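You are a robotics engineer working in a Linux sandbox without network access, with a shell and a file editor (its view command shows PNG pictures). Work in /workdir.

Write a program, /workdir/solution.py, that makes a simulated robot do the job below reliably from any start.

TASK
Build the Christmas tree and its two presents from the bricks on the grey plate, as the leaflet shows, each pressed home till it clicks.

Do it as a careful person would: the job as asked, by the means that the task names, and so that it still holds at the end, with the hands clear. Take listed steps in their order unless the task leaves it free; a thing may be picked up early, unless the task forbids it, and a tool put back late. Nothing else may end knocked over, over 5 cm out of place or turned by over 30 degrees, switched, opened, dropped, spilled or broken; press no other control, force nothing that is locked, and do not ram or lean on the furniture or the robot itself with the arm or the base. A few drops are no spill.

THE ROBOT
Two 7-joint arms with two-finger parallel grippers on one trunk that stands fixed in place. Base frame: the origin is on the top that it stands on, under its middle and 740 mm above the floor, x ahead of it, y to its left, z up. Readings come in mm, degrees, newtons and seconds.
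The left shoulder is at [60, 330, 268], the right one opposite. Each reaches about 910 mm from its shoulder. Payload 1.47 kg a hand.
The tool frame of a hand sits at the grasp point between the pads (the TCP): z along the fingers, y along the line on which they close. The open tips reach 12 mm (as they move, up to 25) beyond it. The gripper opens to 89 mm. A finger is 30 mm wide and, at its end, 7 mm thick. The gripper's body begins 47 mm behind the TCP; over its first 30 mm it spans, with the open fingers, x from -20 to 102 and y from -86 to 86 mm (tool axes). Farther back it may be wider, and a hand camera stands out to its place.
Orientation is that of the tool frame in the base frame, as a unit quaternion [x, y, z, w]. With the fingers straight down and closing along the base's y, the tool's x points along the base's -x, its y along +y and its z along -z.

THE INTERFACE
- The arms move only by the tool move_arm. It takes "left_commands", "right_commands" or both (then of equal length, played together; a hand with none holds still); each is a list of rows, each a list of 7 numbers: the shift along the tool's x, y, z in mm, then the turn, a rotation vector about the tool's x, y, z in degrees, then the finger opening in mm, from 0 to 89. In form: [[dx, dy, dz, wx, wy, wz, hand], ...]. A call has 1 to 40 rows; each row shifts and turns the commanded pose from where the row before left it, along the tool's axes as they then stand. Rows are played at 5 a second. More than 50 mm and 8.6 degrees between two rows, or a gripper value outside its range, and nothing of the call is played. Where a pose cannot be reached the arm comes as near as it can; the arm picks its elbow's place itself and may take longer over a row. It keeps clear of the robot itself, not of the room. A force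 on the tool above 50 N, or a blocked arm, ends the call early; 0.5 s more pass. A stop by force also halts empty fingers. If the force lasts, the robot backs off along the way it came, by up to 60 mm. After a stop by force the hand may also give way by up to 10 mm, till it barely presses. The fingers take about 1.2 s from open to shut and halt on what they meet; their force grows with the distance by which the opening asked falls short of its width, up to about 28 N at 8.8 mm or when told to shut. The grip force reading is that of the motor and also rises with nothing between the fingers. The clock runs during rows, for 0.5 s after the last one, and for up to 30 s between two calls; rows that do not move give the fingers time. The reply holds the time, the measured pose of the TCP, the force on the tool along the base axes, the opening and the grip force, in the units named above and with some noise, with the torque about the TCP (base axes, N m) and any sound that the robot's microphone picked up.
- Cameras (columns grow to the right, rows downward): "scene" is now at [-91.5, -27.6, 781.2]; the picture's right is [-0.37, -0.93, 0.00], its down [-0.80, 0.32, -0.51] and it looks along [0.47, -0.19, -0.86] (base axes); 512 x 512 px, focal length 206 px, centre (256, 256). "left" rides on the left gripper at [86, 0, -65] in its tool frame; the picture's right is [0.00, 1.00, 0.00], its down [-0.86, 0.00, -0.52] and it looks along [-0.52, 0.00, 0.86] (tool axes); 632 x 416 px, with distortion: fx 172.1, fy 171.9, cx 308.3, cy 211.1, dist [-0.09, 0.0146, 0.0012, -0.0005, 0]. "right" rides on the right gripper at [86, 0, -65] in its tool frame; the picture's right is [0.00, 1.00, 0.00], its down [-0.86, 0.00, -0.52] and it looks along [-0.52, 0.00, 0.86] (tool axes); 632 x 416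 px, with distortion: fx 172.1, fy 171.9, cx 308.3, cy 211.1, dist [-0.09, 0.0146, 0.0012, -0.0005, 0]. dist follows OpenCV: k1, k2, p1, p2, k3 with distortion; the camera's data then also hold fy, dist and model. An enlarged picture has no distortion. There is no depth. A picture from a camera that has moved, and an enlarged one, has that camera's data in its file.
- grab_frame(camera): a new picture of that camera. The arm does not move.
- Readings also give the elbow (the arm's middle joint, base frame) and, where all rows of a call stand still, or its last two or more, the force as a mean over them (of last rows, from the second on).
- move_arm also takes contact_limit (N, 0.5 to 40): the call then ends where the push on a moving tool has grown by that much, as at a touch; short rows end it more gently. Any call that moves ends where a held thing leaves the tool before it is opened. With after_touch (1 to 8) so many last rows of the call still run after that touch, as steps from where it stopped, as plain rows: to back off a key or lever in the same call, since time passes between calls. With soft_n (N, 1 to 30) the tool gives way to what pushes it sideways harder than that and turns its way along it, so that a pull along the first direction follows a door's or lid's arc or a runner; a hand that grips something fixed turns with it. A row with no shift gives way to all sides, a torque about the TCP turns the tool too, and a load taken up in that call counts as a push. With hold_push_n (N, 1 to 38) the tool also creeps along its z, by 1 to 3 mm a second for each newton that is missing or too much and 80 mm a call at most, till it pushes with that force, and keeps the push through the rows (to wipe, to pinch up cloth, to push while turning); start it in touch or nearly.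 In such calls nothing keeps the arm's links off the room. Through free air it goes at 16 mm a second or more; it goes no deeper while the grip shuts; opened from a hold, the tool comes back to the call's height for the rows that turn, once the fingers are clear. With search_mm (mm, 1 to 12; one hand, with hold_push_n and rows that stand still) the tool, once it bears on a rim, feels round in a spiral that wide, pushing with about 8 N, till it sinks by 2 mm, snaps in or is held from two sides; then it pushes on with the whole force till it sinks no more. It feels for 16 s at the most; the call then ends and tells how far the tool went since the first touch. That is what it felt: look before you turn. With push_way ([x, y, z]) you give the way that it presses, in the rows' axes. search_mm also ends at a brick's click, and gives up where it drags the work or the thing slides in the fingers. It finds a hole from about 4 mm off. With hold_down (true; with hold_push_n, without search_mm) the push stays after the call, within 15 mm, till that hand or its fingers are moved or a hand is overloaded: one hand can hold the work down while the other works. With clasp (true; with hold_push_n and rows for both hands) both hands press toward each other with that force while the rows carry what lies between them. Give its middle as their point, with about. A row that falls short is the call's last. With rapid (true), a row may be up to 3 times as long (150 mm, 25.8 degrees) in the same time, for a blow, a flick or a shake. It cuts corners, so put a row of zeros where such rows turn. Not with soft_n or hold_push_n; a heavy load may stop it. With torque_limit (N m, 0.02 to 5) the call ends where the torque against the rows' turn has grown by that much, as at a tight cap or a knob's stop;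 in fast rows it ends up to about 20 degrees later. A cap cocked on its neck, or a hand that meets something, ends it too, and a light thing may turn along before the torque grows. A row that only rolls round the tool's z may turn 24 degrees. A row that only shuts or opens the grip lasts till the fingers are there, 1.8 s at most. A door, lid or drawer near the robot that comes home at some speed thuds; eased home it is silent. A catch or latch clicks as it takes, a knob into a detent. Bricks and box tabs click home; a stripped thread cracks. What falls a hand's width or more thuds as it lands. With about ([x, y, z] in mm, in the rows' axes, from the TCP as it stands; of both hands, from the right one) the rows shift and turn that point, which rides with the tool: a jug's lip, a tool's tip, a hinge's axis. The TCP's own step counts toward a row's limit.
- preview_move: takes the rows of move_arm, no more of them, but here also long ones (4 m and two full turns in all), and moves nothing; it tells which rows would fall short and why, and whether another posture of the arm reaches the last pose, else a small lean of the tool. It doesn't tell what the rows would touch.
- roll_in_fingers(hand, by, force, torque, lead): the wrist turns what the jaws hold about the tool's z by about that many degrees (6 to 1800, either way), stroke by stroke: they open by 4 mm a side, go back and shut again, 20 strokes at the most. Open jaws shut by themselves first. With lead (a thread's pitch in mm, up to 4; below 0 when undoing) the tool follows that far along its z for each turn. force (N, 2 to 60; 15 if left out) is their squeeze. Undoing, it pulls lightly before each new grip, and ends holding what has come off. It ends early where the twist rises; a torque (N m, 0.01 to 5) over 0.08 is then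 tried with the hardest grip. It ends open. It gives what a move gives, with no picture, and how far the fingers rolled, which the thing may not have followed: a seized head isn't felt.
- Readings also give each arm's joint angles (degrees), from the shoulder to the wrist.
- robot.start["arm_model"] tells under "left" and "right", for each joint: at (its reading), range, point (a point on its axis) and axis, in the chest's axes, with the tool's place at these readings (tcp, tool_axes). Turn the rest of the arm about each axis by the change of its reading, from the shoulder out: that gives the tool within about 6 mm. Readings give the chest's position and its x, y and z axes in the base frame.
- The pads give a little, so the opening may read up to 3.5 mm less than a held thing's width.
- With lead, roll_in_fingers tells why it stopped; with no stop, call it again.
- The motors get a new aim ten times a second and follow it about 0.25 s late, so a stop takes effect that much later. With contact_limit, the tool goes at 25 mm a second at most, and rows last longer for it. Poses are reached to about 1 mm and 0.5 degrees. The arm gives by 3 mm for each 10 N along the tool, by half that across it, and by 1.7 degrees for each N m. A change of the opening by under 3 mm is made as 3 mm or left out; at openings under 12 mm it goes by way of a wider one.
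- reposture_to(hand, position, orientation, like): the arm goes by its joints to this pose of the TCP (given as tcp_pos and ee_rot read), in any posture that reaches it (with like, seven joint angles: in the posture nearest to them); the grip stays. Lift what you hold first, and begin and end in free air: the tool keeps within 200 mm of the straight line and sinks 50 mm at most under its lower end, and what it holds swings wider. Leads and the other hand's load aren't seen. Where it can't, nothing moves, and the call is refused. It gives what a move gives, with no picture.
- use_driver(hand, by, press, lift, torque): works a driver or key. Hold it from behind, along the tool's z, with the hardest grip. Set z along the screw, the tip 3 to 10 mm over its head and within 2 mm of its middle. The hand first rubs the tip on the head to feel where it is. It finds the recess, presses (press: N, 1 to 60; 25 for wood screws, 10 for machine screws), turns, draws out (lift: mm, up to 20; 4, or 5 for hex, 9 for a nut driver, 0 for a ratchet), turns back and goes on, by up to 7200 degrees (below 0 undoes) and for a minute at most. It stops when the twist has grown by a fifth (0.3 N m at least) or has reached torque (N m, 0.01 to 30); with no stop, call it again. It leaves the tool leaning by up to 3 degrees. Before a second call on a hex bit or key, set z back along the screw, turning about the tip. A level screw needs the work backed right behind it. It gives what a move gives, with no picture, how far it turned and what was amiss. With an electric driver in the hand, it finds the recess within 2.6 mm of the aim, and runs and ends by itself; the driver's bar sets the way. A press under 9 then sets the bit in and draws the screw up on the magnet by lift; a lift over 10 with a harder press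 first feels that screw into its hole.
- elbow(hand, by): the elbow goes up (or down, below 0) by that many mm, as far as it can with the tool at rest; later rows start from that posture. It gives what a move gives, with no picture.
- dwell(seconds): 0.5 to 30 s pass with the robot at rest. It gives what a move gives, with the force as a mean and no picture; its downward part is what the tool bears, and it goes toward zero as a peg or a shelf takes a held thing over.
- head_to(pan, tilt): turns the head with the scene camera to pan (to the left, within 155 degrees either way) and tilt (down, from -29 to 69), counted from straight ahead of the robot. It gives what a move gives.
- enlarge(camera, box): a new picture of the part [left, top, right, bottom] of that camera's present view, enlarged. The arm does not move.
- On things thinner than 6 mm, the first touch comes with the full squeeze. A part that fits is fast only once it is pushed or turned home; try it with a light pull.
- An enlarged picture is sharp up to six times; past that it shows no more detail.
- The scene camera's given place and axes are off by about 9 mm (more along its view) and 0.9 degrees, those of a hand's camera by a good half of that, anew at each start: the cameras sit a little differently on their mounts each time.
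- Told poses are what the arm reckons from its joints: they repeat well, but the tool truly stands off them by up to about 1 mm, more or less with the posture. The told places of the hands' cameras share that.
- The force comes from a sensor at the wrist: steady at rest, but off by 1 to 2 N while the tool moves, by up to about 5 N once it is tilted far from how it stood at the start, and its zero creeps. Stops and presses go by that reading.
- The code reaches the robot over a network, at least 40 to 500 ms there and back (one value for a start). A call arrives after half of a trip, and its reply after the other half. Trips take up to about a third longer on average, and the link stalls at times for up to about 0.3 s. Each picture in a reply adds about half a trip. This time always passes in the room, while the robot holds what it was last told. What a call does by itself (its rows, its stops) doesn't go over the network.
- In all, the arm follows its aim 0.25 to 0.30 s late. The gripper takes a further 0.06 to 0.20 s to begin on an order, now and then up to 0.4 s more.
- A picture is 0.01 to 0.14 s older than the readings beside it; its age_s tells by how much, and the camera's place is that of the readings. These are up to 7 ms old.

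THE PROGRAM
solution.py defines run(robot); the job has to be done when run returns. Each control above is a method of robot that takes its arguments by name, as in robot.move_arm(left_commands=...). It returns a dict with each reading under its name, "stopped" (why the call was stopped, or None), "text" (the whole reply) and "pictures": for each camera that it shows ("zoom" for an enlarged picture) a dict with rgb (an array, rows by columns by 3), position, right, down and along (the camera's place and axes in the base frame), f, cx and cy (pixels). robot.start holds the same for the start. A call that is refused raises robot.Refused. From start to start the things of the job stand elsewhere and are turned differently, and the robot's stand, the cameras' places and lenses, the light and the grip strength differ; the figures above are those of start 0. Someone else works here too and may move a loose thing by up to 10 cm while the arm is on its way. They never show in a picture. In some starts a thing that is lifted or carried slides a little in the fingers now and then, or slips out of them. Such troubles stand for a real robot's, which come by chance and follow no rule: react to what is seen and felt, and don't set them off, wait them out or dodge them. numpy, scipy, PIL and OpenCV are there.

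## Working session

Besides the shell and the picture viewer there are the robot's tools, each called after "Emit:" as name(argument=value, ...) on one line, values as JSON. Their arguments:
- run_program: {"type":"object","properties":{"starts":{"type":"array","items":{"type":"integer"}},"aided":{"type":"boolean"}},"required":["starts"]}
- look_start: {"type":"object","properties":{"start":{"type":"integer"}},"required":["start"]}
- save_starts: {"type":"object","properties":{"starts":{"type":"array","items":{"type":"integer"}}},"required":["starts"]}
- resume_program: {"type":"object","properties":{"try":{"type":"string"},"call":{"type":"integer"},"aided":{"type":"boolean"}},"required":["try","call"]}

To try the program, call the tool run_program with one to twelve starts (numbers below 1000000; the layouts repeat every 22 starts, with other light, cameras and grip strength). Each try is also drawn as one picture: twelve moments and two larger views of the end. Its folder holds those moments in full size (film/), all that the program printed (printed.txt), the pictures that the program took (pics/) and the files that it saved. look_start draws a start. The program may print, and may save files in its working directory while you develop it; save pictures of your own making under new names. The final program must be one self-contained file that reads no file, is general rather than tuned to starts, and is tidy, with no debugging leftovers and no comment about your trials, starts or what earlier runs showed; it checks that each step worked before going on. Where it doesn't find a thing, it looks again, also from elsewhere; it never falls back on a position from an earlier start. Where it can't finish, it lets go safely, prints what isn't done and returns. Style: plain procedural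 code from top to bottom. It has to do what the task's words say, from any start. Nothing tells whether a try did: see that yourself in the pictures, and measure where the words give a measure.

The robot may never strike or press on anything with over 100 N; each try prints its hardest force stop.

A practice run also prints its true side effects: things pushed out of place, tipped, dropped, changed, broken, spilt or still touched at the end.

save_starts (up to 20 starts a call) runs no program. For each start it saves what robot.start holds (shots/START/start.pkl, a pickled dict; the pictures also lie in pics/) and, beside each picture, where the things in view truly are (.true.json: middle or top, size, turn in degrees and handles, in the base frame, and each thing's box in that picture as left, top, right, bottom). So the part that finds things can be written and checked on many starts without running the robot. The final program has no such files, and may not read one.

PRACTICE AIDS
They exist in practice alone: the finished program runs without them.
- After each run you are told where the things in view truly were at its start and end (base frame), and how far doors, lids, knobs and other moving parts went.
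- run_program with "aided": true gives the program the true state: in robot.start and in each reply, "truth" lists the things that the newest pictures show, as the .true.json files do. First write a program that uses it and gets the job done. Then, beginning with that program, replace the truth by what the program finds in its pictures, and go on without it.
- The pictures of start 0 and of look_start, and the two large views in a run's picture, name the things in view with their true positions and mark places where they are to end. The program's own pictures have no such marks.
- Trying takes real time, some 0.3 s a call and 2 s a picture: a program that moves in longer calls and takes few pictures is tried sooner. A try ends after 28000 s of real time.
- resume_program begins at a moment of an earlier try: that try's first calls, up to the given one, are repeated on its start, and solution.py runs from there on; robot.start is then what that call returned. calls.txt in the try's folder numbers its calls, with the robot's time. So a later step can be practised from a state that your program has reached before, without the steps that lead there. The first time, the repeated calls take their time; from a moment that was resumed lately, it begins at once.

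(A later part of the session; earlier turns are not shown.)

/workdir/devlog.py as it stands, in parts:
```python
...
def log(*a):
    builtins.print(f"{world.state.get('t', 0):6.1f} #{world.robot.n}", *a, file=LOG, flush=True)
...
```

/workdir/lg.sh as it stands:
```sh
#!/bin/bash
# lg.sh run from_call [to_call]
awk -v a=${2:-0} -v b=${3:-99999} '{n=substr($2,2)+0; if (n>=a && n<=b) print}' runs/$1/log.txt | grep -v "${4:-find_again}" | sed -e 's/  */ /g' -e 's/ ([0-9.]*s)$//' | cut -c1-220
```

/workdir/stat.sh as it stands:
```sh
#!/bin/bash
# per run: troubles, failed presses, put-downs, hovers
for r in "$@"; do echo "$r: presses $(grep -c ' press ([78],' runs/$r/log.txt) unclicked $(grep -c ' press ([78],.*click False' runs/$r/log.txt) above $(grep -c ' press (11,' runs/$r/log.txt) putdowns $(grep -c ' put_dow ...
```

Emit:
run_program(starts=[122,123,124,125,126,127,128,129,130,131,132,134])

```text
start 122: the program ran to its end; ended at 449 s after 361 calls; force stops 0; side effects: none; picture: runs/036_start122/film.png
truly, at the start (base frame, mm): grey base plate middle [435.0, -219.0, 15.0], turned 174.0 degrees; red two-by-four brick middle [505.0, -429.0, 22.0], turned 18.0 degrees; green two-by-six brick middle [625.0, 127.0, 22.0], turned -92.0 degrees; orange two-by-two brick middle [628.0, -303.0, 22.0], turned 0.0 degrees; green two-by-two sloped brick middle [559.0, -133.0, 22.0], turned 68.0 degrees; green two-by-two sloped brick middle [433.0, -335.0, 22.0], turned -88.0 degrees; green two-by-four brick middle [503.0, 174.0, 22.0], turned 161.0 degrees; green two-by-two sloped brick middle [498.0, 15.0, 22.0], turned 87.0 degrees; green two-by-two sloped brick middle [431.0, 13.0, 22.0], turned -88.0 degrees; green two-by-two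 brick middle [582.0, -425.0, 22.0], turned 51.0 degrees; yellow round brick middle [588.0, -487.0, 12.0], turned 176.0 degrees; blue two-by-two brick middle [596.0, 47.0, 22.0], turned 9.0 degrees; red two-by-two brick middle [561.0, -240.0, 22.0], turned 72.0 degrees; brick board middle [505.0, -120.0, 5.0], turned 90.0 degrees; brick tree leaflet middle [196.0, -23.0, 133.0], turned 92.0 degrees
truly, at the end (base frame, mm): grey base plate middle [436.0, -221.0, 15.0], turned 174.0 degrees; red two-by-four brick middle [434.0, -237.0, 28.0], turned -6.0 degrees; green two-by-six brick middle [434.0, -237.0, 47.0], turned 174.0 degrees; orange two-by-two brick middle [434.0, -237.0, 67.0], turned -6.0 degrees; green two-by-two sloped brick middle [466.0, -240.0, 67.0], turned -7.0 degrees; green two-by-two sloped brick middle [403.0, -233.0, 67.0], turned 174.0 degrees; green two-by-four brick middle [434.0, -237.0, 86.0], turned 174.0 degrees; green two-by-two sloped brick middle [450.0, -238.0, 105.0], turned -6.0 degrees; green two-by-two sloped brick middle [419.0, -235.0, 105.0], turned 174.0 degrees; green two-by-two brick middle [434.0, -236.0, 124.0], turned 84.0 degrees; yellow round brick middle [434.0, -236.0, 143.0], turned 174.0 degrees; blue two-by-two brick middle [487.0, -194.0, 28.0], turned -7.0 degrees; red two-by-two brick middle [392.0, -184.0, 28.0], turned 174.0 degrees
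Trouble with the green slope brick: the arm did not arrive: stopped (right hand): the held thing left the tool; the commanded pose is now the measured one.

start 123: the program ran to its end; ended at 554 s after 415 calls; force stops 0; side effects: none; picture: runs/036_start123/film.png
truly, at the start (base frame, mm): grey base plate middle [587.0, 123.0, 15.0], turned -95.0 degrees; red two-by-four brick middle [780.0, 321.0, 22.0], turned 40.0 degrees; green two-by-six brick middle [337.0, 253.0, 22.0], turned -175.0 degrees; orange two-by-two brick middle [682.0, 147.0, 22.0], turned -87.0 degrees; green two-by-two sloped brick middle [677.0, 237.0, 22.0], turned -179.0 degrees; green two-by-two sloped brick middle [731.0, 145.0, 22.0], turned 7.0 degrees; green two-by-four brick middle [312.0, 343.0, 18.0], turned 164.0 degrees; green two-by-two sloped brick middle [376.0, 183.0, 22.0], turned -178.0 degrees; green two-by-two sloped brick middle [384.0, 117.0, 22.0], turned 6.0 degrees; green two-by-two brick middle [903.0, 206.0, 12.0], turned 21.0 degrees; yellow round brick middle [895.0, 288.0, 12.0], turned 29.0 degrees; blue two-by-two brick middle [235.0, 306.0, 22.0], turned 24.0 degrees; red two-by-two brick middle [620.0, 239.0, 22.0], turned -18.0 degrees; brick tree leaflet middle [487.0, -105.0, 133.0], turned 180.0 degrees; brick board middle [511.0, 201.0, 5.0], turned -176.0 degrees
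truly, at the end (base frame, mm): grey base plate middle [587.0, 122.0, 15.0], turned -97.0 degrees; red two-by-four brick middle [603.0, 120.0, 28.0], turned 83.0 degrees; green two-by-six brick middle [602.0, 120.0, 47.0], turned -97.0 degrees; orange two-by-two brick middle [602.0, 120.0, 67.0], turned -97.0 degrees; green two-by-two sloped brick middle [599.0, 89.0, 67.0], turned -97.0 degrees; green two-by-two sloped brick middle [606.0, 152.0, 67.0], turned 83.0 degrees; green two-by-four brick middle [602.0, 120.0, 86.0], turned 83.0 degrees; green two-by-two sloped brick middle [604.0, 136.0, 105.0], turned 83.0 degrees; green two-by-two sloped brick middle [600.0, 104.0, 105.0], turned -97.0 degrees; green two-by-two brick middle [602.0, 120.0, 124.0], turned 83.0 degrees; yellow round brick middle [602.0, 120.0, 143.0], turned -7.0 degrees; blue two-by-two brick middle [561.0, 174.0, 28.0], turned 83.0 degrees; red two-by-two brick middle [549.0, 78.0, 28.0], turned 173.0 degrees
Trouble with the green slope brick: the arm did not arrive: stopped (left hand): the held thing left the tool; the commanded pose is now the measured one.
Trouble with the green slope brick: the arm did not arrive: stopped (left hand): the held thing left the tool; the commanded pose is now the measured one.

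start 124: the program ran to its end; ended at 551 s after 366 calls; force stops 0; side effects: none; picture: runs/036_start124/film.png
truly, at the start (base frame, mm): grey base plate middle [506.0, 82.0, 15.0], turned 90.0 degrees; red two-by-four brick middle [566.0, -290.0, 12.0], turned -75.0 degrees; green two-by-six brick middle [661.0, 309.0, 19.0], turned 66.0 degrees; orange two-by-two brick middle [467.0, -69.0, 22.0], turned -119.0 degrees; green two-by-two sloped brick middle [588.0, -57.0, 22.0], turned 64.0 degrees; green two-by-two sloped brick middle [632.0, -146.0, 22.0], turned -46.0 degrees; green two-by-four brick middle [445.0, 367.0, 22.0], turned 178.0 degrees; green two-by-two sloped brick middle [498.0, 215.0, 22.0], turned 87.0 degrees; green two-by-two sloped brick middle [431.0, 213.0, 22.0], turned -88.0 degrees; green two-by-two brick middle [472.0, -206.0, 22.0], turned -1.0 degrees; yellow round brick middle [504.0, -291.0, 12.0], turned -14.0 degrees; blue two-by-two brick middle [572.0, 349.0, 22.0], turned -87.0 degrees; red two-by-two brick middle [531.0, -14.0, 22.0], turned 94.0 degrees; brick board middle [505.0, 80.0, 5.0], turned 90.0 degrees; brick tree leaflet middle [182.0, -13.0, 133.0], turned 91.0 degrees
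truly, at the end (base frame, mm): grey base plate middle [507.0, 82.0, 15.0], turned 90.0 degrees; red two-by-four brick middle [491.0, 82.0, 28.0], turned -90.0 degrees; green two-by-six brick middle [491.0, 82.0, 47.0], turned 90.0 degrees; orange two-by-two brick middle [491.0, 82.0, 67.0], turned -90.0 degrees; green two-by-two sloped brick middle [491.0, 98.0, 105.0], turned 90.0 degrees; green two-by-two sloped brick middle [491.0, 66.0, 105.0], turned -90.0 degrees; green two-by-four brick middle [491.0, 82.0, 86.0], turned 90.0 degrees; green two-by-two sloped brick middle [491.0, 114.0, 67.0], turned 90.0 degrees; green two-by-two sloped brick middle [491.0, 50.0, 67.0], turned -90.0 degrees; green two-by-two brick middle [491.0, 82.0, 124.0], turned 0.0 degrees; yellow round brick middle [492.0, 82.0, 143.0], turned 0.0 degrees; blue two-by-two brick middle [539.0, 34.0, 28.0], turned -90.0 degrees; red two-by-two brick middle [539.0, 130.0, 28.0], turned -90.0 degrees
Trouble with the green slope brick: the fingers did not close on the brick.

start 125: the program ran to its end; ended at 580 s after 419 calls; force stops 0; side effects: none; picture: runs/036_start125/film.png
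truly, at the start (base frame, mm): grey base plate middle [518.0, 206.0, 15.0], turned 180.0 degrees; red two-by-four brick middle [864.0, 151.0, 17.0], turned 93.0 degrees; green two-by-six brick middle [351.0, 271.0, 22.0], turned -179.0 degrees; orange two-by-two brick middle [667.0, 134.0, 22.0], turned -4.0 degrees; green two-by-two sloped brick middle [662.0, 281.0, 22.0], turned -68.0 degrees; green two-by-two sloped brick middle [723.0, 169.0, 22.0], turned 174.0 degrees; green two-by-four brick middle [301.0, 202.0, 22.0], turned 178.0 degrees; green two-by-two sloped brick middle [385.0, 198.0, 22.0], turned 177.0 degrees; green two-by-two sloped brick middle [387.0, 131.0, 22.0], turned 2.0 degrees; green two-by-two brick middle [897.0, 253.0, 12.0], turned 40.0 degrees; yellow round brick middle [768.0, 245.0, 22.0], turned -23.0 degrees; blue two-by-two brick middle [319.0, 357.0, 19.0], turned 13.0 degrees; red two-by-two brick middle [620.0, 214.0, 22.0], turned 150.0 degrees; brick tree leaflet middle [558.0, -104.0, 133.0], turned -171.0 degrees; brick board middle [520.0, 205.0, 5.0], turned -180.0 degrees
truly, at the end (base frame, mm): grey base plate middle [521.0, 205.0, 15.0], turned 179.0 degrees; red two-by-four brick middle [521.0, 189.0, 28.0], turned -1.0 degrees; green two-by-six brick middle [521.0, 189.0, 47.0], turned 179.0 degrees; orange two-by-two brick middle [521.0, 189.0, 67.0], turned -1.0 degrees; green two-by-two sloped brick middle [505.0, 189.0, 105.0], turned 179.0 degrees; green two-by-two sloped brick middle [537.0, 189.0, 105.0], turned -1.0 degrees; green two-by-four brick middle [521.0, 189.0, 86.0], turned 179.0 degrees; green two-by-two sloped brick middle [489.0, 190.0, 67.0], turned 179.0 degrees; green two-by-two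 sloped brick middle [553.0, 189.0, 67.0], turned -1.0 degrees; green two-by-two brick middle [521.0, 189.0, 124.0], turned 89.0 degrees; yellow round brick middle [521.0, 189.0, 143.0], turned -1.0 degrees; blue two-by-two brick middle [569.0, 236.0, 28.0], turned -1.0 degrees; red two-by-two brick middle [473.0, 238.0, 28.0], turned 179.0 degrees
Trouble with the blue 2x2 brick: the arm did not arrive: stopped (left hand): the held thing left the tool; the commanded pose is now the measured one.

start 126: the program ran to its end; ended at 655 s after 435 calls; force stops 0; side effects: none; picture: runs/036_start126/film.png
truly, at the start (base frame, mm): grey base plate middle [506.0, 82.0, 15.0], turned 90.0 degrees; red two-by-four brick middle [514.0, -237.0, 22.0], turned -91.0 degrees; green two-by-six brick middle [634.0, 261.0, 22.0], turned 103.0 degrees; orange two-by-two brick middle [461.0, -105.0, 22.0], turned -30.0 degrees; green two-by-two sloped brick middle [548.0, -22.0, 22.0], turned -16.0 degrees; green two-by-two sloped brick middle [625.0, -147.0, 22.0], turned 55.0 degrees; green two-by-four brick middle [660.0, 364.0, 19.0], turned -142.0 degrees; green two-by-two sloped brick middle [498.0, 215.0, 22.0], turned 87.0 degrees; green two-by-two sloped brick middle [431.0, 213.0, 22.0], turned -88.0 degrees; green two-by-two brick middle [619.0, -282.0, 12.0], turned -146.0 degrees; yellow round brick middle [453.0, -225.0, 22.0], turned 27.0 degrees; blue two-by-two brick middle [460.0, 371.0, 22.0], turned -109.0 degrees; red two-by-two brick middle [527.0, -124.0, 22.0], turned -103.0 degrees; brick tree leaflet middle [194.0, -17.0, 133.0], turned 99.0 degrees; brick board middle [505.0, 80.0, 5.0], turned 90.0 degrees
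truly, at the end (base frame, mm): grey base plate middle [507.0, 81.0, 15.0], turned 90.0 degrees; red two-by-four brick middle [491.0, 81.0, 28.0], turned -90.0 degrees; green two-by-six brick middle [491.0, 81.0, 47.0], turned 90.0 degrees; orange two-by-two brick middle [491.0, 81.0, 67.0], turned 0.0 degrees; green two-by-two sloped brick middle [491.0, 113.0, 67.0], turned 90.0 degrees; green two-by-two sloped brick middle [491.0, 65.0, 105.0], turned -90.0 degrees; green two-by-four brick middle [491.0, 81.0, 86.0], turned -90.0 degrees; green two-by-two sloped brick middle [491.0, 49.0, 67.0], turned -90.0 degrees; green two-by-two sloped brick middle [491.0, 97.0, 105.0], turned 90.0 degrees; green two-by-two brick middle [491.0, 81.0, 124.0], turned -180.0 degrees; yellow round brick middle [492.0, 81.0, 143.0], turned 90.0 degrees; blue two-by-two brick middle [539.0, 33.0, 28.0], turned -180.0 degrees; red two-by-two brick middle [539.0, 129.0, 28.0], turned -90.0 degrees
Trouble with the green slope brick: lifting the brick failed: stopped in row 3 (left hand): the held thing left the tool; the commanded pose is now the measured one.

start 127: the program ran to its end; ended at 647 s after 386 calls; force stops 0; side effects: none; picture: runs/036_start127/film.png
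truly, at the start (base frame, mm): grey base plate middle [482.0, -206.0, 15.0], turned 0.0 degrees; red two-by-four brick middle [182.0, -203.0, 22.0], turned 168.0 degrees; green two-by-six brick middle [649.0, -271.0, 22.0], turned 1.0 degrees; orange two-by-two brick middle [298.0, -159.0, 22.0], turned -152.0 degrees; green two-by-two sloped brick middle [345.0, -267.0, 22.0], turned -7.0 degrees; green two-by-two sloped brick middle [233.0, -124.0, 22.0], turned 177.0 degrees; green two-by-four brick middle [699.0, -202.0, 22.0], turned -2.0 degrees; green two-by-two sloped brick middle [615.0, -198.0, 22.0], turned -3.0 degrees; green two-by-two sloped brick middle [613.0, -131.0, 22.0], turned -178.0 degrees; green two-by-two brick middle [116.0, -216.0, 12.0], turned 6.0 degrees; yellow round brick middle [124.0, -139.0, 12.0], turned 103.0 degrees; blue two-by-two brick middle [677.0, -373.0, 12.0], turned -76.0 degrees; red two-by-two brick middle [445.0, -299.0, 22.0], turned -175.0 degrees; brick tree leaflet middle [578.0, 121.0, 133.0], turned -7.0 degrees; brick board middle [480.0, -205.0, 5.0], turned 0.0 degrees
truly, at the end (base frame, mm): grey base plate middle [483.0, -205.0, 15.0], turned -2.0 degrees; red two-by-four brick middle [484.0, -189.0, 28.0], turned 178.0 degrees; green two-by-six brick middle [484.0, -189.0, 47.0], turned -2.0 degrees; orange two-by-two brick middle [484.0, -189.0, 67.0], turned 178.0 degrees; green two-by-two sloped brick middle [452.0, -188.0, 66.0], turned 178.0 degrees; green two-by-two sloped brick middle [467.0, -189.0, 105.0], turned 178.0 degrees; green two-by-four brick middle [483.0, -189.0, 86.0], turned -2.0 degrees; green two-by-two sloped brick middle [516.0, -190.0, 67.0], turned -2.0 degrees; green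 two-by-two sloped brick middle [499.0, -190.0, 105.0], turned -2.0 degrees; green two-by-two brick middle [483.0, -189.0, 124.0], turned -2.0 degrees; yellow round brick middle [483.0, -189.0, 143.0], turned 88.0 degrees; blue two-by-two brick middle [434.0, -236.0, 28.0], turned -92.0 degrees; red two-by-two brick middle [530.0, -239.0, 28.0], turned 88.0 degrees
Trouble with the green slope brick: the arm did not arrive: stopped (right hand): the held thing left the tool; the commanded pose is now the measured one.
Trouble with the yellow round brick: the fingers did not close on the brick.

start 128: the program ran to its end; ended at 531 s after 394 calls; force stops 0; side effects: none; picture: runs/036_start128/film.png
truly, at the start (base frame, mm): grey base plate middle [482.0, -206.0, 15.0], turned 0.0 degrees; red two-by-four brick middle [156.0, -128.0, 22.0], turned 94.0 degrees; green two-by-six brick middle [688.0, -326.0, 22.0], turned -10.0 degrees; orange two-by-two brick middle [315.0, -325.0, 22.0], turned -102.0 degrees; green two-by-two sloped brick middle [328.0, -213.0, 22.0], turned -64.0 degrees; green two-by-two sloped brick middle [265.0, -133.0, 22.0], turned -178.0 degrees; green two-by-four brick middle [699.0, -202.0, 22.0], turned -2.0 degrees; green two-by-two sloped brick middle [615.0, -198.0, 22.0], turned -3.0 degrees; green two-by-two sloped brick middle [613.0, -131.0, 22.0], turned -178.0 degrees; green two-by-two brick middle [131.0, -231.0, 17.0], turned -52.0 degrees; yellow round brick middle [190.0, -275.0, 22.0], turned 73.0 degrees; blue two-by-two brick middle [773.0, -278.0, 22.0], turned -158.0 degrees; red two-by-two brick middle [270.0, -236.0, 22.0], turned -79.0 degrees; brick tree leaflet middle [538.0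, 107.0, 133.0], turned 7.0 degrees; brick board middle [480.0, -205.0, 5.0], turned 0.0 degrees
truly, at the end (base frame, mm): grey base plate middle [480.0, -206.0, 15.0], turned 1.0 degrees; red two-by-four brick middle [480.0, -190.0, 28.0], turned 1.0 degrees; green two-by-six brick middle [480.0, -190.0, 47.0], turned 1.0 degrees; orange two-by-two brick middle [480.0, -190.0, 67.0], turned -89.0 degrees; green two-by-two sloped brick middle [448.0, -190.0, 67.0], turned -179.0 degrees; green two-by-two sloped brick middle [464.0, -190.0, 105.0], turned -179.0 degrees; green two-by-four brick middle [480.0, -190.0, 86.0], turned 1.0 degrees; green two-by-two sloped brick middle [512.0, -189.0, 67.0], turned 1.0 degrees; green two-by-two sloped brick middle [496.0, -190.0, 105.0], turned 1.0 degrees; green two-by-two brick middle [480.0, -190.0, 124.0], turned 1.0 degrees; yellow round brick middle [480.0, -190.0, 143.0], turned 91.0 degrees; blue two-by-two brick middle [432.0, -239.0, 28.0], turned -179.0 degrees; red two-by-two brick middle [528.0, -237.0, 28.0], turned -179.0 degrees
The green slope brick is pressed right down, but it was not heard to click.

start 129: the program ran to its end; ended at 741 s after 405 calls; force stops 0; side effects: none; picture: runs/036_start129/film.png
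truly, at the start (base frame, mm): grey base plate middle [506.0, 82.0, 15.0], turned 90.0 degrees; red two-by-four brick middle [466.0, -205.0, 22.0], turned 14.0 degrees; green two-by-six brick middle [571.0, 249.0, 22.0], turned 91.0 degrees; orange two-by-two brick middle [434.0, -67.0, 22.0], turned -94.0 degrees; green two-by-two sloped brick middle [542.0, -67.0, 22.0], turned -135.0 degrees; green two-by-two sloped brick middle [602.0, -131.0, 22.0], turned 174.0 degrees; green two-by-four brick middle [669.0, 266.0, 12.0], turned 98.0 degrees; green two-by-two sloped brick middle [498.0, 215.0, 22.0], turned 87.0 degrees; green two-by-two sloped brick middle [431.0, 213.0, 22.0], turned -88.0 degrees; green two-by-two brick middle [539.0, -271.0, 16.0], turned 76.0 degrees; yellow round brick middle [396.0, -272.0, 12.0], turned 48.0 degrees; blue two-by-two brick middle [514.0, 368.0, 22.0], turned -105.0 degrees; red two-by-two brick middle [552.0, -141.0, 22.0], turned 5.0 degrees; brick board middle [505.0, 80.0, 5.0], turned 90.0 degrees; brick tree leaflet middle [198.0, 16.0, 133.0], turned 82.0 degrees
truly, at the end (base frame, mm): grey base plate middle [508.0, 80.0, 15.0], turned 89.0 degrees; red two-by-four brick middle [492.0, 81.0, 28.0], turned 89.0 degrees; green two-by-six brick middle [492.0, 81.0, 47.0], turned 89.0 degrees; orange two-by-two brick middle [492.0, 81.0, 67.0], turned -91.0 degrees; green two-by-two sloped brick middle [493.0, 97.0, 105.0], turned 89.0 degrees; green two-by-two sloped brick middle [492.0, 65.0, 105.0], turned -91.0 degrees; green two-by-four brick middle [493.0, 81.0, 86.0], turned 89.0 degrees; green two-by-two sloped brick middle [493.0, 113.0, 67.0], turned 89.0 degrees; green two-by-two sloped brick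 middle [492.0, 49.0, 67.0], turned -91.0 degrees; green two-by-two brick middle [493.0, 81.0, 124.0], turned 180.0 degrees; yellow round brick middle [493.0, 81.0, 143.0], turned 90.0 degrees; blue two-by-two brick middle [540.0, 32.0, 28.0], turned -91.0 degrees; red two-by-two brick middle [541.0, 128.0, 28.0], turned 89.0 degrees
Trouble with the red 2x2 brick: the brick met something on its way down.

start 130: the program ran to its end; ended at 669 s after 399 calls; force stops 0; side effects: none; picture: runs/036_start130/film.png
truly, at the start (base frame, mm): grey base plate middle [518.0, 206.0, 15.0], turned 180.0 degrees; red two-by-four brick middle [829.0, 324.0, 22.0], turned -70.0 degrees; green two-by-six brick middle [358.0, 351.0, 21.0], turned -50.0 degrees; orange two-by-two brick middle [670.0, 69.0, 22.0], turned -170.0 degrees; green two-by-two sloped brick middle [616.0, 291.0, 22.0], turned 97.0 degrees; green two-by-two sloped brick middle [735.0, 133.0, 22.0], turned 2.0 degrees; green two-by-four brick middle [237.0, 186.0, 22.0], turned 61.0 degrees; green two-by-two sloped brick middle [385.0, 198.0, 22.0], turned 177.0 degrees; green two-by-two sloped brick middle [387.0, 131.0, 22.0], turned 2.0 degrees; green two-by-two brick middle [876.0, 120.0, 12.0], turned 85.0 degrees; yellow round brick middle [770.0, 249.0, 22.0], turned 98.0 degrees; blue two-by-two brick middle [257.0, 303.0, 22.0], turned -113.0 degrees; red two-by-two brick middle [697.0, 208.0, 22.0], turned -104.0 degrees; brick tree leaflet middle [490.0, -105.0, 133.0], turned -175.0 degrees; brick board middle [520.0, 205.0, 5.0], turned -180.0 degrees
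truly, at the end (base frame, mm): grey base plate middle [521.0, 206.0, 15.0], turned -180.0 degrees; red two-by-four brick middle [521.0, 190.0, 28.0], turned 0.0 degrees; green two-by-six brick middle [521.0, 190.0, 47.0], turned -180.0 degrees; orange two-by-two brick middle [521.0, 190.0, 67.0], turned -180.0 degrees; green two-by-two sloped brick middle [489.0, 190.0, 66.0], turned -180.0 degrees; green two-by-two sloped brick middle [537.0, 190.0, 105.0], turned 0.0 degrees; green two-by-four brick middle [521.0, 190.0, 86.0], turned -180.0 degrees; green two-by-two sloped brick middle [553.0, 190.0, 67.0], turned 0.0 degrees; green two-by-two sloped brick middle [505.0, 190.0, 105.0], turned -180.0 degrees; green two-by-two brick middle [521.0, 190.0, 124.0], turned 90.0 degrees; yellow round brick middle [521.0, 190.0, 143.0], turned 90.0 degrees; blue two-by-two brick middle [569.0, 238.0, 28.0], turned 0.0 degrees; red two-by-two brick middle [473.0, 238.0, 28.0], turned 0.0 degrees
Trouble with the green 2x2 brick: it keeps turning up elsewhere.

start 131: the program ran to its end; ended at 677 s after 410 calls; force stops 0; side effects: none; picture: runs/036_start131/film.png
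truly, at the start (base frame, mm): grey base plate middle [482.0, -206.0, 15.0], turned 0.0 degrees; red two-by-four brick middle [121.0, -126.0, 17.0], turned -27.0 degrees; green two-by-six brick middle [649.0, -271.0, 22.0], turned 1.0 degrees; orange two-by-two brick middle [333.0, -46.0, 17.0], turned -128.0 degrees; green two-by-two sloped brick middle [252.0, -287.0, 22.0], turned 79.0 degrees; green two-by-two sloped brick middle [265.0, -133.0, 22.0], turned -178.0 degrees; green two-by-four brick middle [699.0, -202.0, 22.0], turned -2.0 degrees; green two-by-two sloped brick middle [615.0, -198.0, 22.0], turned -3.0 degrees; green two-by-two sloped brick middle [613.0, -131.0, 22.0], turned -178.0 degrees; green two-by-two brick middle [183.0, -325.0, 22.0], turned -127.0 degrees; yellow round brick middle [233.0, -200.0, 22.0], turned 148.0 degrees; blue two-by-two brick middle [663.0, -360.0, 18.0], turned -70.0 degrees; red two-by-two brick middle [363.0, -238.0, 22.0], turned 153.0 degrees; brick tree leaflet middle [414.0, 115.0, 133.0], turned 2.0 degrees; brick board middle [480.0, -205.0, 5.0], turned 0.0 degrees
truly, at the end (base frame, mm): grey base plate middle [483.0, -205.0, 15.0], turned 0.0 degrees; red two-by-four brick middle [483.0, -189.0, 28.0], turned 0.0 degrees; green two-by-six brick middle [483.0, -189.0, 47.0], turned 0.0 degrees; orange two-by-two brick middle [483.0, -189.0, 67.0], turned 180.0 degrees; green two-by-two sloped brick middle [467.0, -189.0, 105.0], turned 180.0 degrees; green two-by-two sloped brick middle [499.0, -189.0, 105.0], turned 0.0 degrees; green two-by-four brick middle [483.0, -189.0, 86.0], turned 0.0 degrees; green two-by-two sloped brick middle [515.0, -189.0, 67.0], turned 0.0 degrees; green two-by-two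 sloped brick middle [451.0, -189.0, 67.0], turned 180.0 degrees; green two-by-two brick middle [483.0, -189.0, 124.0], turned -90.0 degrees; yellow round brick middle [483.0, -189.0, 144.0], turned 90.0 degrees; blue two-by-two brick middle [434.0, -237.0, 28.0], turned 0.0 degrees; red two-by-two brick middle [530.0, -237.0, 28.0], turned 90.0 degrees
Trouble with the red 2x4 brick: the fingers did not close on the brick.

start 132: the program ran to its end; ended at 512 s after 397 calls; force stops 0; side effects: none; picture: runs/036_start132/film.png
truly, at the start (base frame, mm): grey base plate middle [482.0, -206.0, 15.0], turned 0.0 degrees; red two-by-four brick middle [191.0, -154.0, 22.0], turned 75.0 degrees; green two-by-six brick middle [636.0, -318.0, 22.0], turned -4.0 degrees; orange two-by-two brick middle [333.0, -135.0, 22.0], turned 176.0 degrees; green two-by-two sloped brick middle [326.0, -202.0, 22.0], turned -55.0 degrees; green two-by-two sloped brick middle [265.0, -133.0, 22.0], turned -178.0 degrees; green two-by-four brick middle [699.0, -202.0, 22.0], turned -2.0 degrees; green two-by-two sloped brick middle [615.0, -198.0, 22.0], turned -3.0 degrees; green two-by-two sloped brick middle [613.0, -131.0, 22.0], turned -178.0 degrees; green two-by-two brick middle [102.0, -122.0, 12.0], turned -70.0 degrees; yellow round brick middle [216.0, -334.0, 22.0], turned -159.0 degrees; blue two-by-two brick middle [782.0, -297.0, 22.0], turned 117.0 degrees; red two-by-two brick middle [380.0, -260.0, 22.0], turned 101.0 degrees; brick tree leaflet middle [535.0, 104.0, 133.0], turned 11.0 degrees; brick board middle [480.0, -205.0, 5.0], turned 0.0 degrees
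truly, at the end (base frame, mm): grey base plate middle [482.0, -208.0, 15.0], turned 0.0 degrees; red two-by-four brick middle [482.0, -192.0, 28.0], turned 0.0 degrees; green two-by-six brick middle [482.0, -192.0, 47.0], turned 0.0 degrees; orange two-by-two brick middle [482.0, -192.0, 67.0], turned 180.0 degrees; green two-by-two sloped brick middle [498.0, -192.0, 105.0], turned 0.0 degrees; green two-by-two sloped brick middle [466.0, -192.0, 105.0], turned 180.0 degrees; green two-by-four brick middle [482.0, -192.0, 86.0], turned 0.0 degrees; green two-by-two sloped brick middle [514.0, -192.0, 67.0], turned 0.0 degrees; green two-by-two sloped brick middle [450.0, -192.0, 67.0], turned 180.0 degrees; green two-by-two brick middle [482.0, -192.0, 124.0], turned -90.0 degrees; yellow round brick middle [482.0, -192.0, 144.0], turned 180.0 degrees; blue two-by-two brick middle [434.0, -240.0, 28.0], turned 180.0 degrees; red two-by-two brick middle [530.0, -240.0, 28.0], turned 180.0 degrees
Trouble with the green slope brick: the fingers did not close on the brick.

start 134: the program ran to its end; ended at 630 s after 401 calls; force stops 0; side effects: none; picture: runs/036_start134/film.png
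truly, at the start (base frame, mm): grey base plate middle [601.0, 309.0, 15.0], turned 24.0 degrees; red two-by-four brick middle [768.0, 218.0, 22.0], turned -5.0 degrees; green two-by-six brick middle [214.0, 168.0, 22.0], turned 113.0 degrees; orange two-by-two brick middle [667.0, 134.0, 22.0], turned -4.0 degrees; green two-by-two sloped brick middle [722.0, 270.0, 22.0], turned 174.0 degrees; green two-by-two sloped brick middle [735.0, 133.0, 22.0], turned 2.0 degrees; green two-by-four brick middle [379.0, 353.0, 21.0], turned 124.0 degrees; green two-by-two sloped brick middle [385.0, 198.0, 22.0], turned 177.0 degrees; green two-by-two sloped brick middle [387.0, 131.0, 22.0], turned 2.0 degrees; green two-by-two brick middle [881.0, 265.0, 12.0], turned -74.0 degrees; yellow round brick middle [882.0, 101.0, 12.0], turned -52.0 degrees; blue two-by-two brick middle [238.0, 373.0, 12.0], turned -148.0 degrees; red two-by-two brick middle [590.0, 194.0, 22.0], turned 81.0 degrees; brick tree leaflet middle [593.0, -122.0, 133.0], turned 173.0 degrees; brick board middle [520.0, 205.0, 5.0], turned -180.0 degrees
truly, at the end (base frame, mm): grey base plate middle [601.0, 309.0, 15.0], turned 23.0 degrees; red two-by-four brick middle [595.0, 324.0, 28.0], turned 23.0 degrees; green two-by-six brick middle [595.0, 324.0, 47.0], turned -157.0 degrees; orange two-by-two brick middle [595.0, 324.0, 67.0], turned 23.0 degrees; green two-by-two sloped brick middle [624.0, 337.0, 67.0], turned 23.0 degrees; green two-by-two sloped brick middle [565.0, 311.0, 67.0], turned -157.0 degrees; green two-by-four brick middle [595.0, 324.0, 86.0], turned -157.0 degrees; green two-by-two sloped brick middle [610.0, 330.0, 105.0], turned 24.0 degrees; green two-by-two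 sloped brick middle [580.0, 317.0, 105.0], turned -157.0 degrees; green two-by-two brick middle [595.0, 324.0, 124.0], turned -67.0 degrees; yellow round brick middle [595.0, 324.0, 143.0], turned -67.0 degrees; blue two-by-two brick middle [570.0, 261.0, 28.0], turned 113.0 degrees; red two-by-two brick middle [658.0, 299.0, 28.0], turned 113.0 degrees
```

```bash
cd /workdir && cat > clicks.sh <<'E'
for f in runs/$1*/log.txt; do echo -n "${f:9:9}:$(grep -o 'heard: [^{]*' $f | grep -o 'click' | wc -l)/$(grep -o 'heard: [^{]*' $f | grep -o 'pop' | wc -l)/$(grep -c DONE $f) "; done; echo
E
sh clicks.sh 036; ./stat.sh $(cd runs; ls -d 036_*) | grep -v "stopped (" | cut -c1-140; n=$(grep "not heard" runs/036_start128/log.txt | awk '{print substr($2,2)}'); ./lg.sh 036_start128 $((n-45)) $((n+35)) 'find_again|search_build|identify|plan_p' | cut -c1-170
```

```text
start122/:12/0/12 start123/:12/0/12 start124/:12/0/12 start125/:12/0/12 start126/:12/0/12 start127/:12/0/12 start128/:12/0/12 start129/:12/0/12 start130/:12/0/12 start131/:12/0/12 start132/:12/0/12 start134/:12/0/12 
036_start122: presses 13 unclicked 1 above 0 putdowns 0 hover 0 calib 1 done 12 end 443.7
036_start123: presses 12 unclicked 0 above 0 putdowns 3 hover 0 calib 1 done 12 end 549.2
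036_start124: presses 12 unclicked 0 above 0 putdowns 1 hover 1 calib 1 done 12 end 545.5
 301.1 #202 PRINT Trouble with the green slope brick: the fingers did not close on the brick.
036_start125: presses 16 unclicked 4 above 0 putdowns 2 hover 0 calib 1 done 12 end 575.2
036_start126: presses 16 unclicked 4 above 0 putdowns 3 hover 0 calib 1 done 12 end 650.3
 306.0 #210 move_arm {} stopped: stopped in row 3 (left hand): the held thing left the tool; the commanded pose is now the measured one hear
 307.3 #210 PRINT Trouble with the green slope brick: lifting the brick failed: stopped in row 3 (left hand): the held thing left the tool; 
036_start127: presses 12 unclicked 0 above 0 putdowns 2 hover 0 calib 1 done 12 end 640.1
 508.6 #300 PRINT Trouble with the yellow round brick: the fingers did not close on the brick.
036_start128: presses 13 unclicked 1 above 2 putdowns 2 hover 0 calib 1 done 12 end 525.3
 213.7 #150 PRINT The green slope brick is pressed right down, but it was not heard to click.
036_start129: presses 13 unclicked 2 above 1 putdowns 2 hover 1 calib 1 done 12 end 735.6
 631.8 #346 move_arm {'contact_limit': 8} stopped: stopped in row 4 (left hand): the held thing left the tool; the commanded pose is now the
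 637.4 #346 PRINT Trouble with the red 2x2 brick: the brick met something on its way down.
036_start130: presses 13 unclicked 1 above 0 putdowns 3 hover 0 calib 1 done 12 end 662.4
 452.3 #261 PRINT Trouble with the green 2x2 brick: it keeps turning up elsewhere.
036_start131: presses 13 unclicked 1 above 0 putdowns 3 hover 0 calib 1 done 12 end 671.0
 87.4 #37 PRINT Trouble with the red 2x4 brick: the fingers did not close on the brick.
036_start132: presses 13 unclicked 1 above 0 putdowns 2 hover 1 calib 1 done 12 end 506.0
 147.3 #109 PRINT Trouble with the green slope brick: the fingers did not close on the brick.
036_start134: presses 15 unclicked 3 above 0 putdowns 3 hover 0 calib 1 done 12 end 625.3
 151.7 #105 plan_pick lim 1 right green slope [ 615.1 -197.9 10.4 -2.3 0.6] grip [-3. 0. 32.65 -0. 0. 0. ] gap 47 cost 1.0 q [ 13. 28. 0. 100. 0. 52. 16.]
 157.1 #110 look_at_held [-2.81 0.1 33.05 0.02 0.02 -0.38] 0.84 gap 31.6
 159.3 #112 search_build [ 480.7 -205.6 10.1 -0.1 0.4] 0.82
 159.3 #112 locate_build [ 480.7 -205.6 10.1 -0.1 0.3] 0.82
 159.3 #113 sight off [ 0.54 -0.15 35.33 -0.1 0.1 -0.17] m [0.77, 0.82] grip [-2.82 0.13 33.08 0.02 0.04 -0.33] plate [ 480.6 -205.7 10. -0.1 0.3]
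 161.9 #115 sight off [ 2.11 0.37 35.3 -0.13 0.02 -0.03] m [0.78, 0.83] grip [-2.7 0.11 32.98 0.02 0.03 -0.45] plate [ 480.6 -205.9 9.8 -0.1 0.4]
 163.9 #117 sight off [ 1.85 0.15 6.97 -0.12 0.25 -0.15] m [0.77, 0.83] grip [-2.64 0.15 32.93 0.02 -0.04 -0.34] plate [ 480.7 -205.9 9.8 -0.1 0.3]
 166.9 #119 touch_down True [-1.23 0.23 3.26 -0.12 0.25 -0.04]
 169.1 #121 move_arm {'hold_push_n': 14.5} stopped: None heard: click {} [[2.0, 1.1, 12.8]]
 172.1 #122 press (7, 14.5, 20.5) click True grip force 28.2
 172.1 #123 sight off [ 1.39 -0.09 1.37 -0.23 -0.25 0.25] m [0.82, 0.82] grip [-1.45 0.12 31.99 0.02 0.29 -0.56] plate [ 479.4 -205.7 9.9 -0.2 0.3]
 172.1 #123 press_held False
 174.5 #126 search_build [ 479.8 -205.6 9.9 -0.2 0.2] 0.83
 174.5 #126 locate_build [ 479.8 -205.6 9.9 -0.2 0.2] 0.83
 174.5 #126 height_over_seat 0.32293852141706525 [0.75, 0.75]
 182.2 #130 touch_down True None
 191.8 #135 press (11, 23, 32, 38) click False grip force 0.1
 194.2 #137 press_from_above False
 194.2 #138 search_build [ 479.6 -205.2 9.9 -0.2 0.3] 0.83
 194.2 #138 locate_build [ 479.6 -205.2 9.9 -0.2 0.3] 0.83
 194.2 #138 height_over_seat 0.6367582129339303 [0.73, 0.74]
 201.7 #142 touch_down True None
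 211.3 #147 press (11, 23, 32, 38) click False grip force 0.4
 213.7 #149 press_from_above False
 213.7 #150 search_build [ 479.5 -205. 9.9 -0.2 0.3] 0.83
 213.7 #150 locate_build [ 479.5 -205. 9.9 -0.2 0.3] 0.83
 213.7 #150 height_over_seat 0.32492991877220156 [0.74, 0.73]
 213.7 #150 PRINT The green slope brick is pressed right down, but it was not heard to click.
 213.7 #150 build_step DONE ('green', 'slope')
 213.7 #150 plan_pick lim 1 right green slope [ 329.8 -213.1 12.1 -63.5 1.5] grip [-3. 0. 32.65 0. 0. 0. ] gap 47 cost 1.0 q [ 22. -23. 0. 161. 2. 41. 83.]
 217.9 #153 plan_pick lim 1 right green slope [ 328.1 -213.3 11.1 -63.6 1.4] grip [-3. 0. 32.65 0. 0. 0. ] gap 47 cost 1.0 q [ 22. -24. 0. 163. 2. 41. 84.]
 223.5 #158 look_at_held [-3.52 0.09 34.13 -0.04 -0.07 0.63] 0.76 gap 31.6
 230.2 #161 search_build [ 480. -205.2 10.5 -0.1 0.3] 0.80
 230.2 #161 locate_build [ 480. -205.2 10.5 -0.1 0.3] 0.8
 230.2 #162 sight off [ 0.84 -0.03 35.89 -0.25 -0.27 -0.25] m [0.7, 0.81] grip [-3.18 0.12 33.74 -0.05 -0.43 0.81] plate [ 480.2 -205.3 10.4 -0.1 0.2]
 231.9 #164 sight off [ 1.96 0.16 35.04 -0.01 0.46 0.16] m [0.7, 0.8] grip [-3.36 0.12 33.82 -0.06 -0.8 0.89] plate [ 480. -205.5 10.1 -0.1 0.2]
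 233.9 #166 sight off [ 1.95 0.39 6.82 -0.3 0.51 0.3 ] m [0.71, 0.81] grip [-3.48 0.11 34.01 -0.05 -1. 0.79] plate [ 479.9 -205.1 10. -0.2 0.1]
 236.7 #168 touch_down True [-0.55 0.06 3.71 0.16 0.17 0.19]
 241.1 #171 move_arm {'hold_push_n': 20.5} stopped: None heard: click {} [[-1.0, -0.8, 20.1]]
 244.1 #172 press (7, 14.5, 20.5) click True grip force 27.6
 244.1 #173 sight off [-0.8 -0.01 0.23 0.18 1.39 -0.35] m [0.72, 0.76] grip [-3.63 0.13 33.6 -0.04 -1.5 0.63] plate [ 480.7 -205. 10. -0. 0.7]
 244.1 #173 press_held True
 246.5 #176 search_build [ 480.3 -204.5 10.2 0. 0.1] 0.81
 246.5 #176 locate_build [ 480.3 -204.5 10.2 0. 0.1] 0.81
 246.5 #176 height_over_seat 1.0456323590679162 [0.73, 0.75]
 246.5 #176 build_step DONE ('green', 'slope')
 246.5 #176 plan_pick lim 1 right green 2x4 [ 699.8 -200.7 11.1 177.7 0.6] grip [ -0. 0. 32.65 0. 0. -180. ] gap 47 cost 0.0 q [11. 43. 0. 76. 0. 61. 13.]
 252.5 #179 plan_pick lim 1 right green 2x4 [ 699.7 -202. 10.5 177.7 0.2] grip [ 0. 0. 32.65 -0. 0. -180. ] gap 47 cost 0.0 q [11. 43. -0. 75. -0. 62. 14.]
 257.8 #184 look_at_held [ -0.15 0.12 33.1 0. -0.09 179.62] 0.86 gap 31.6
```

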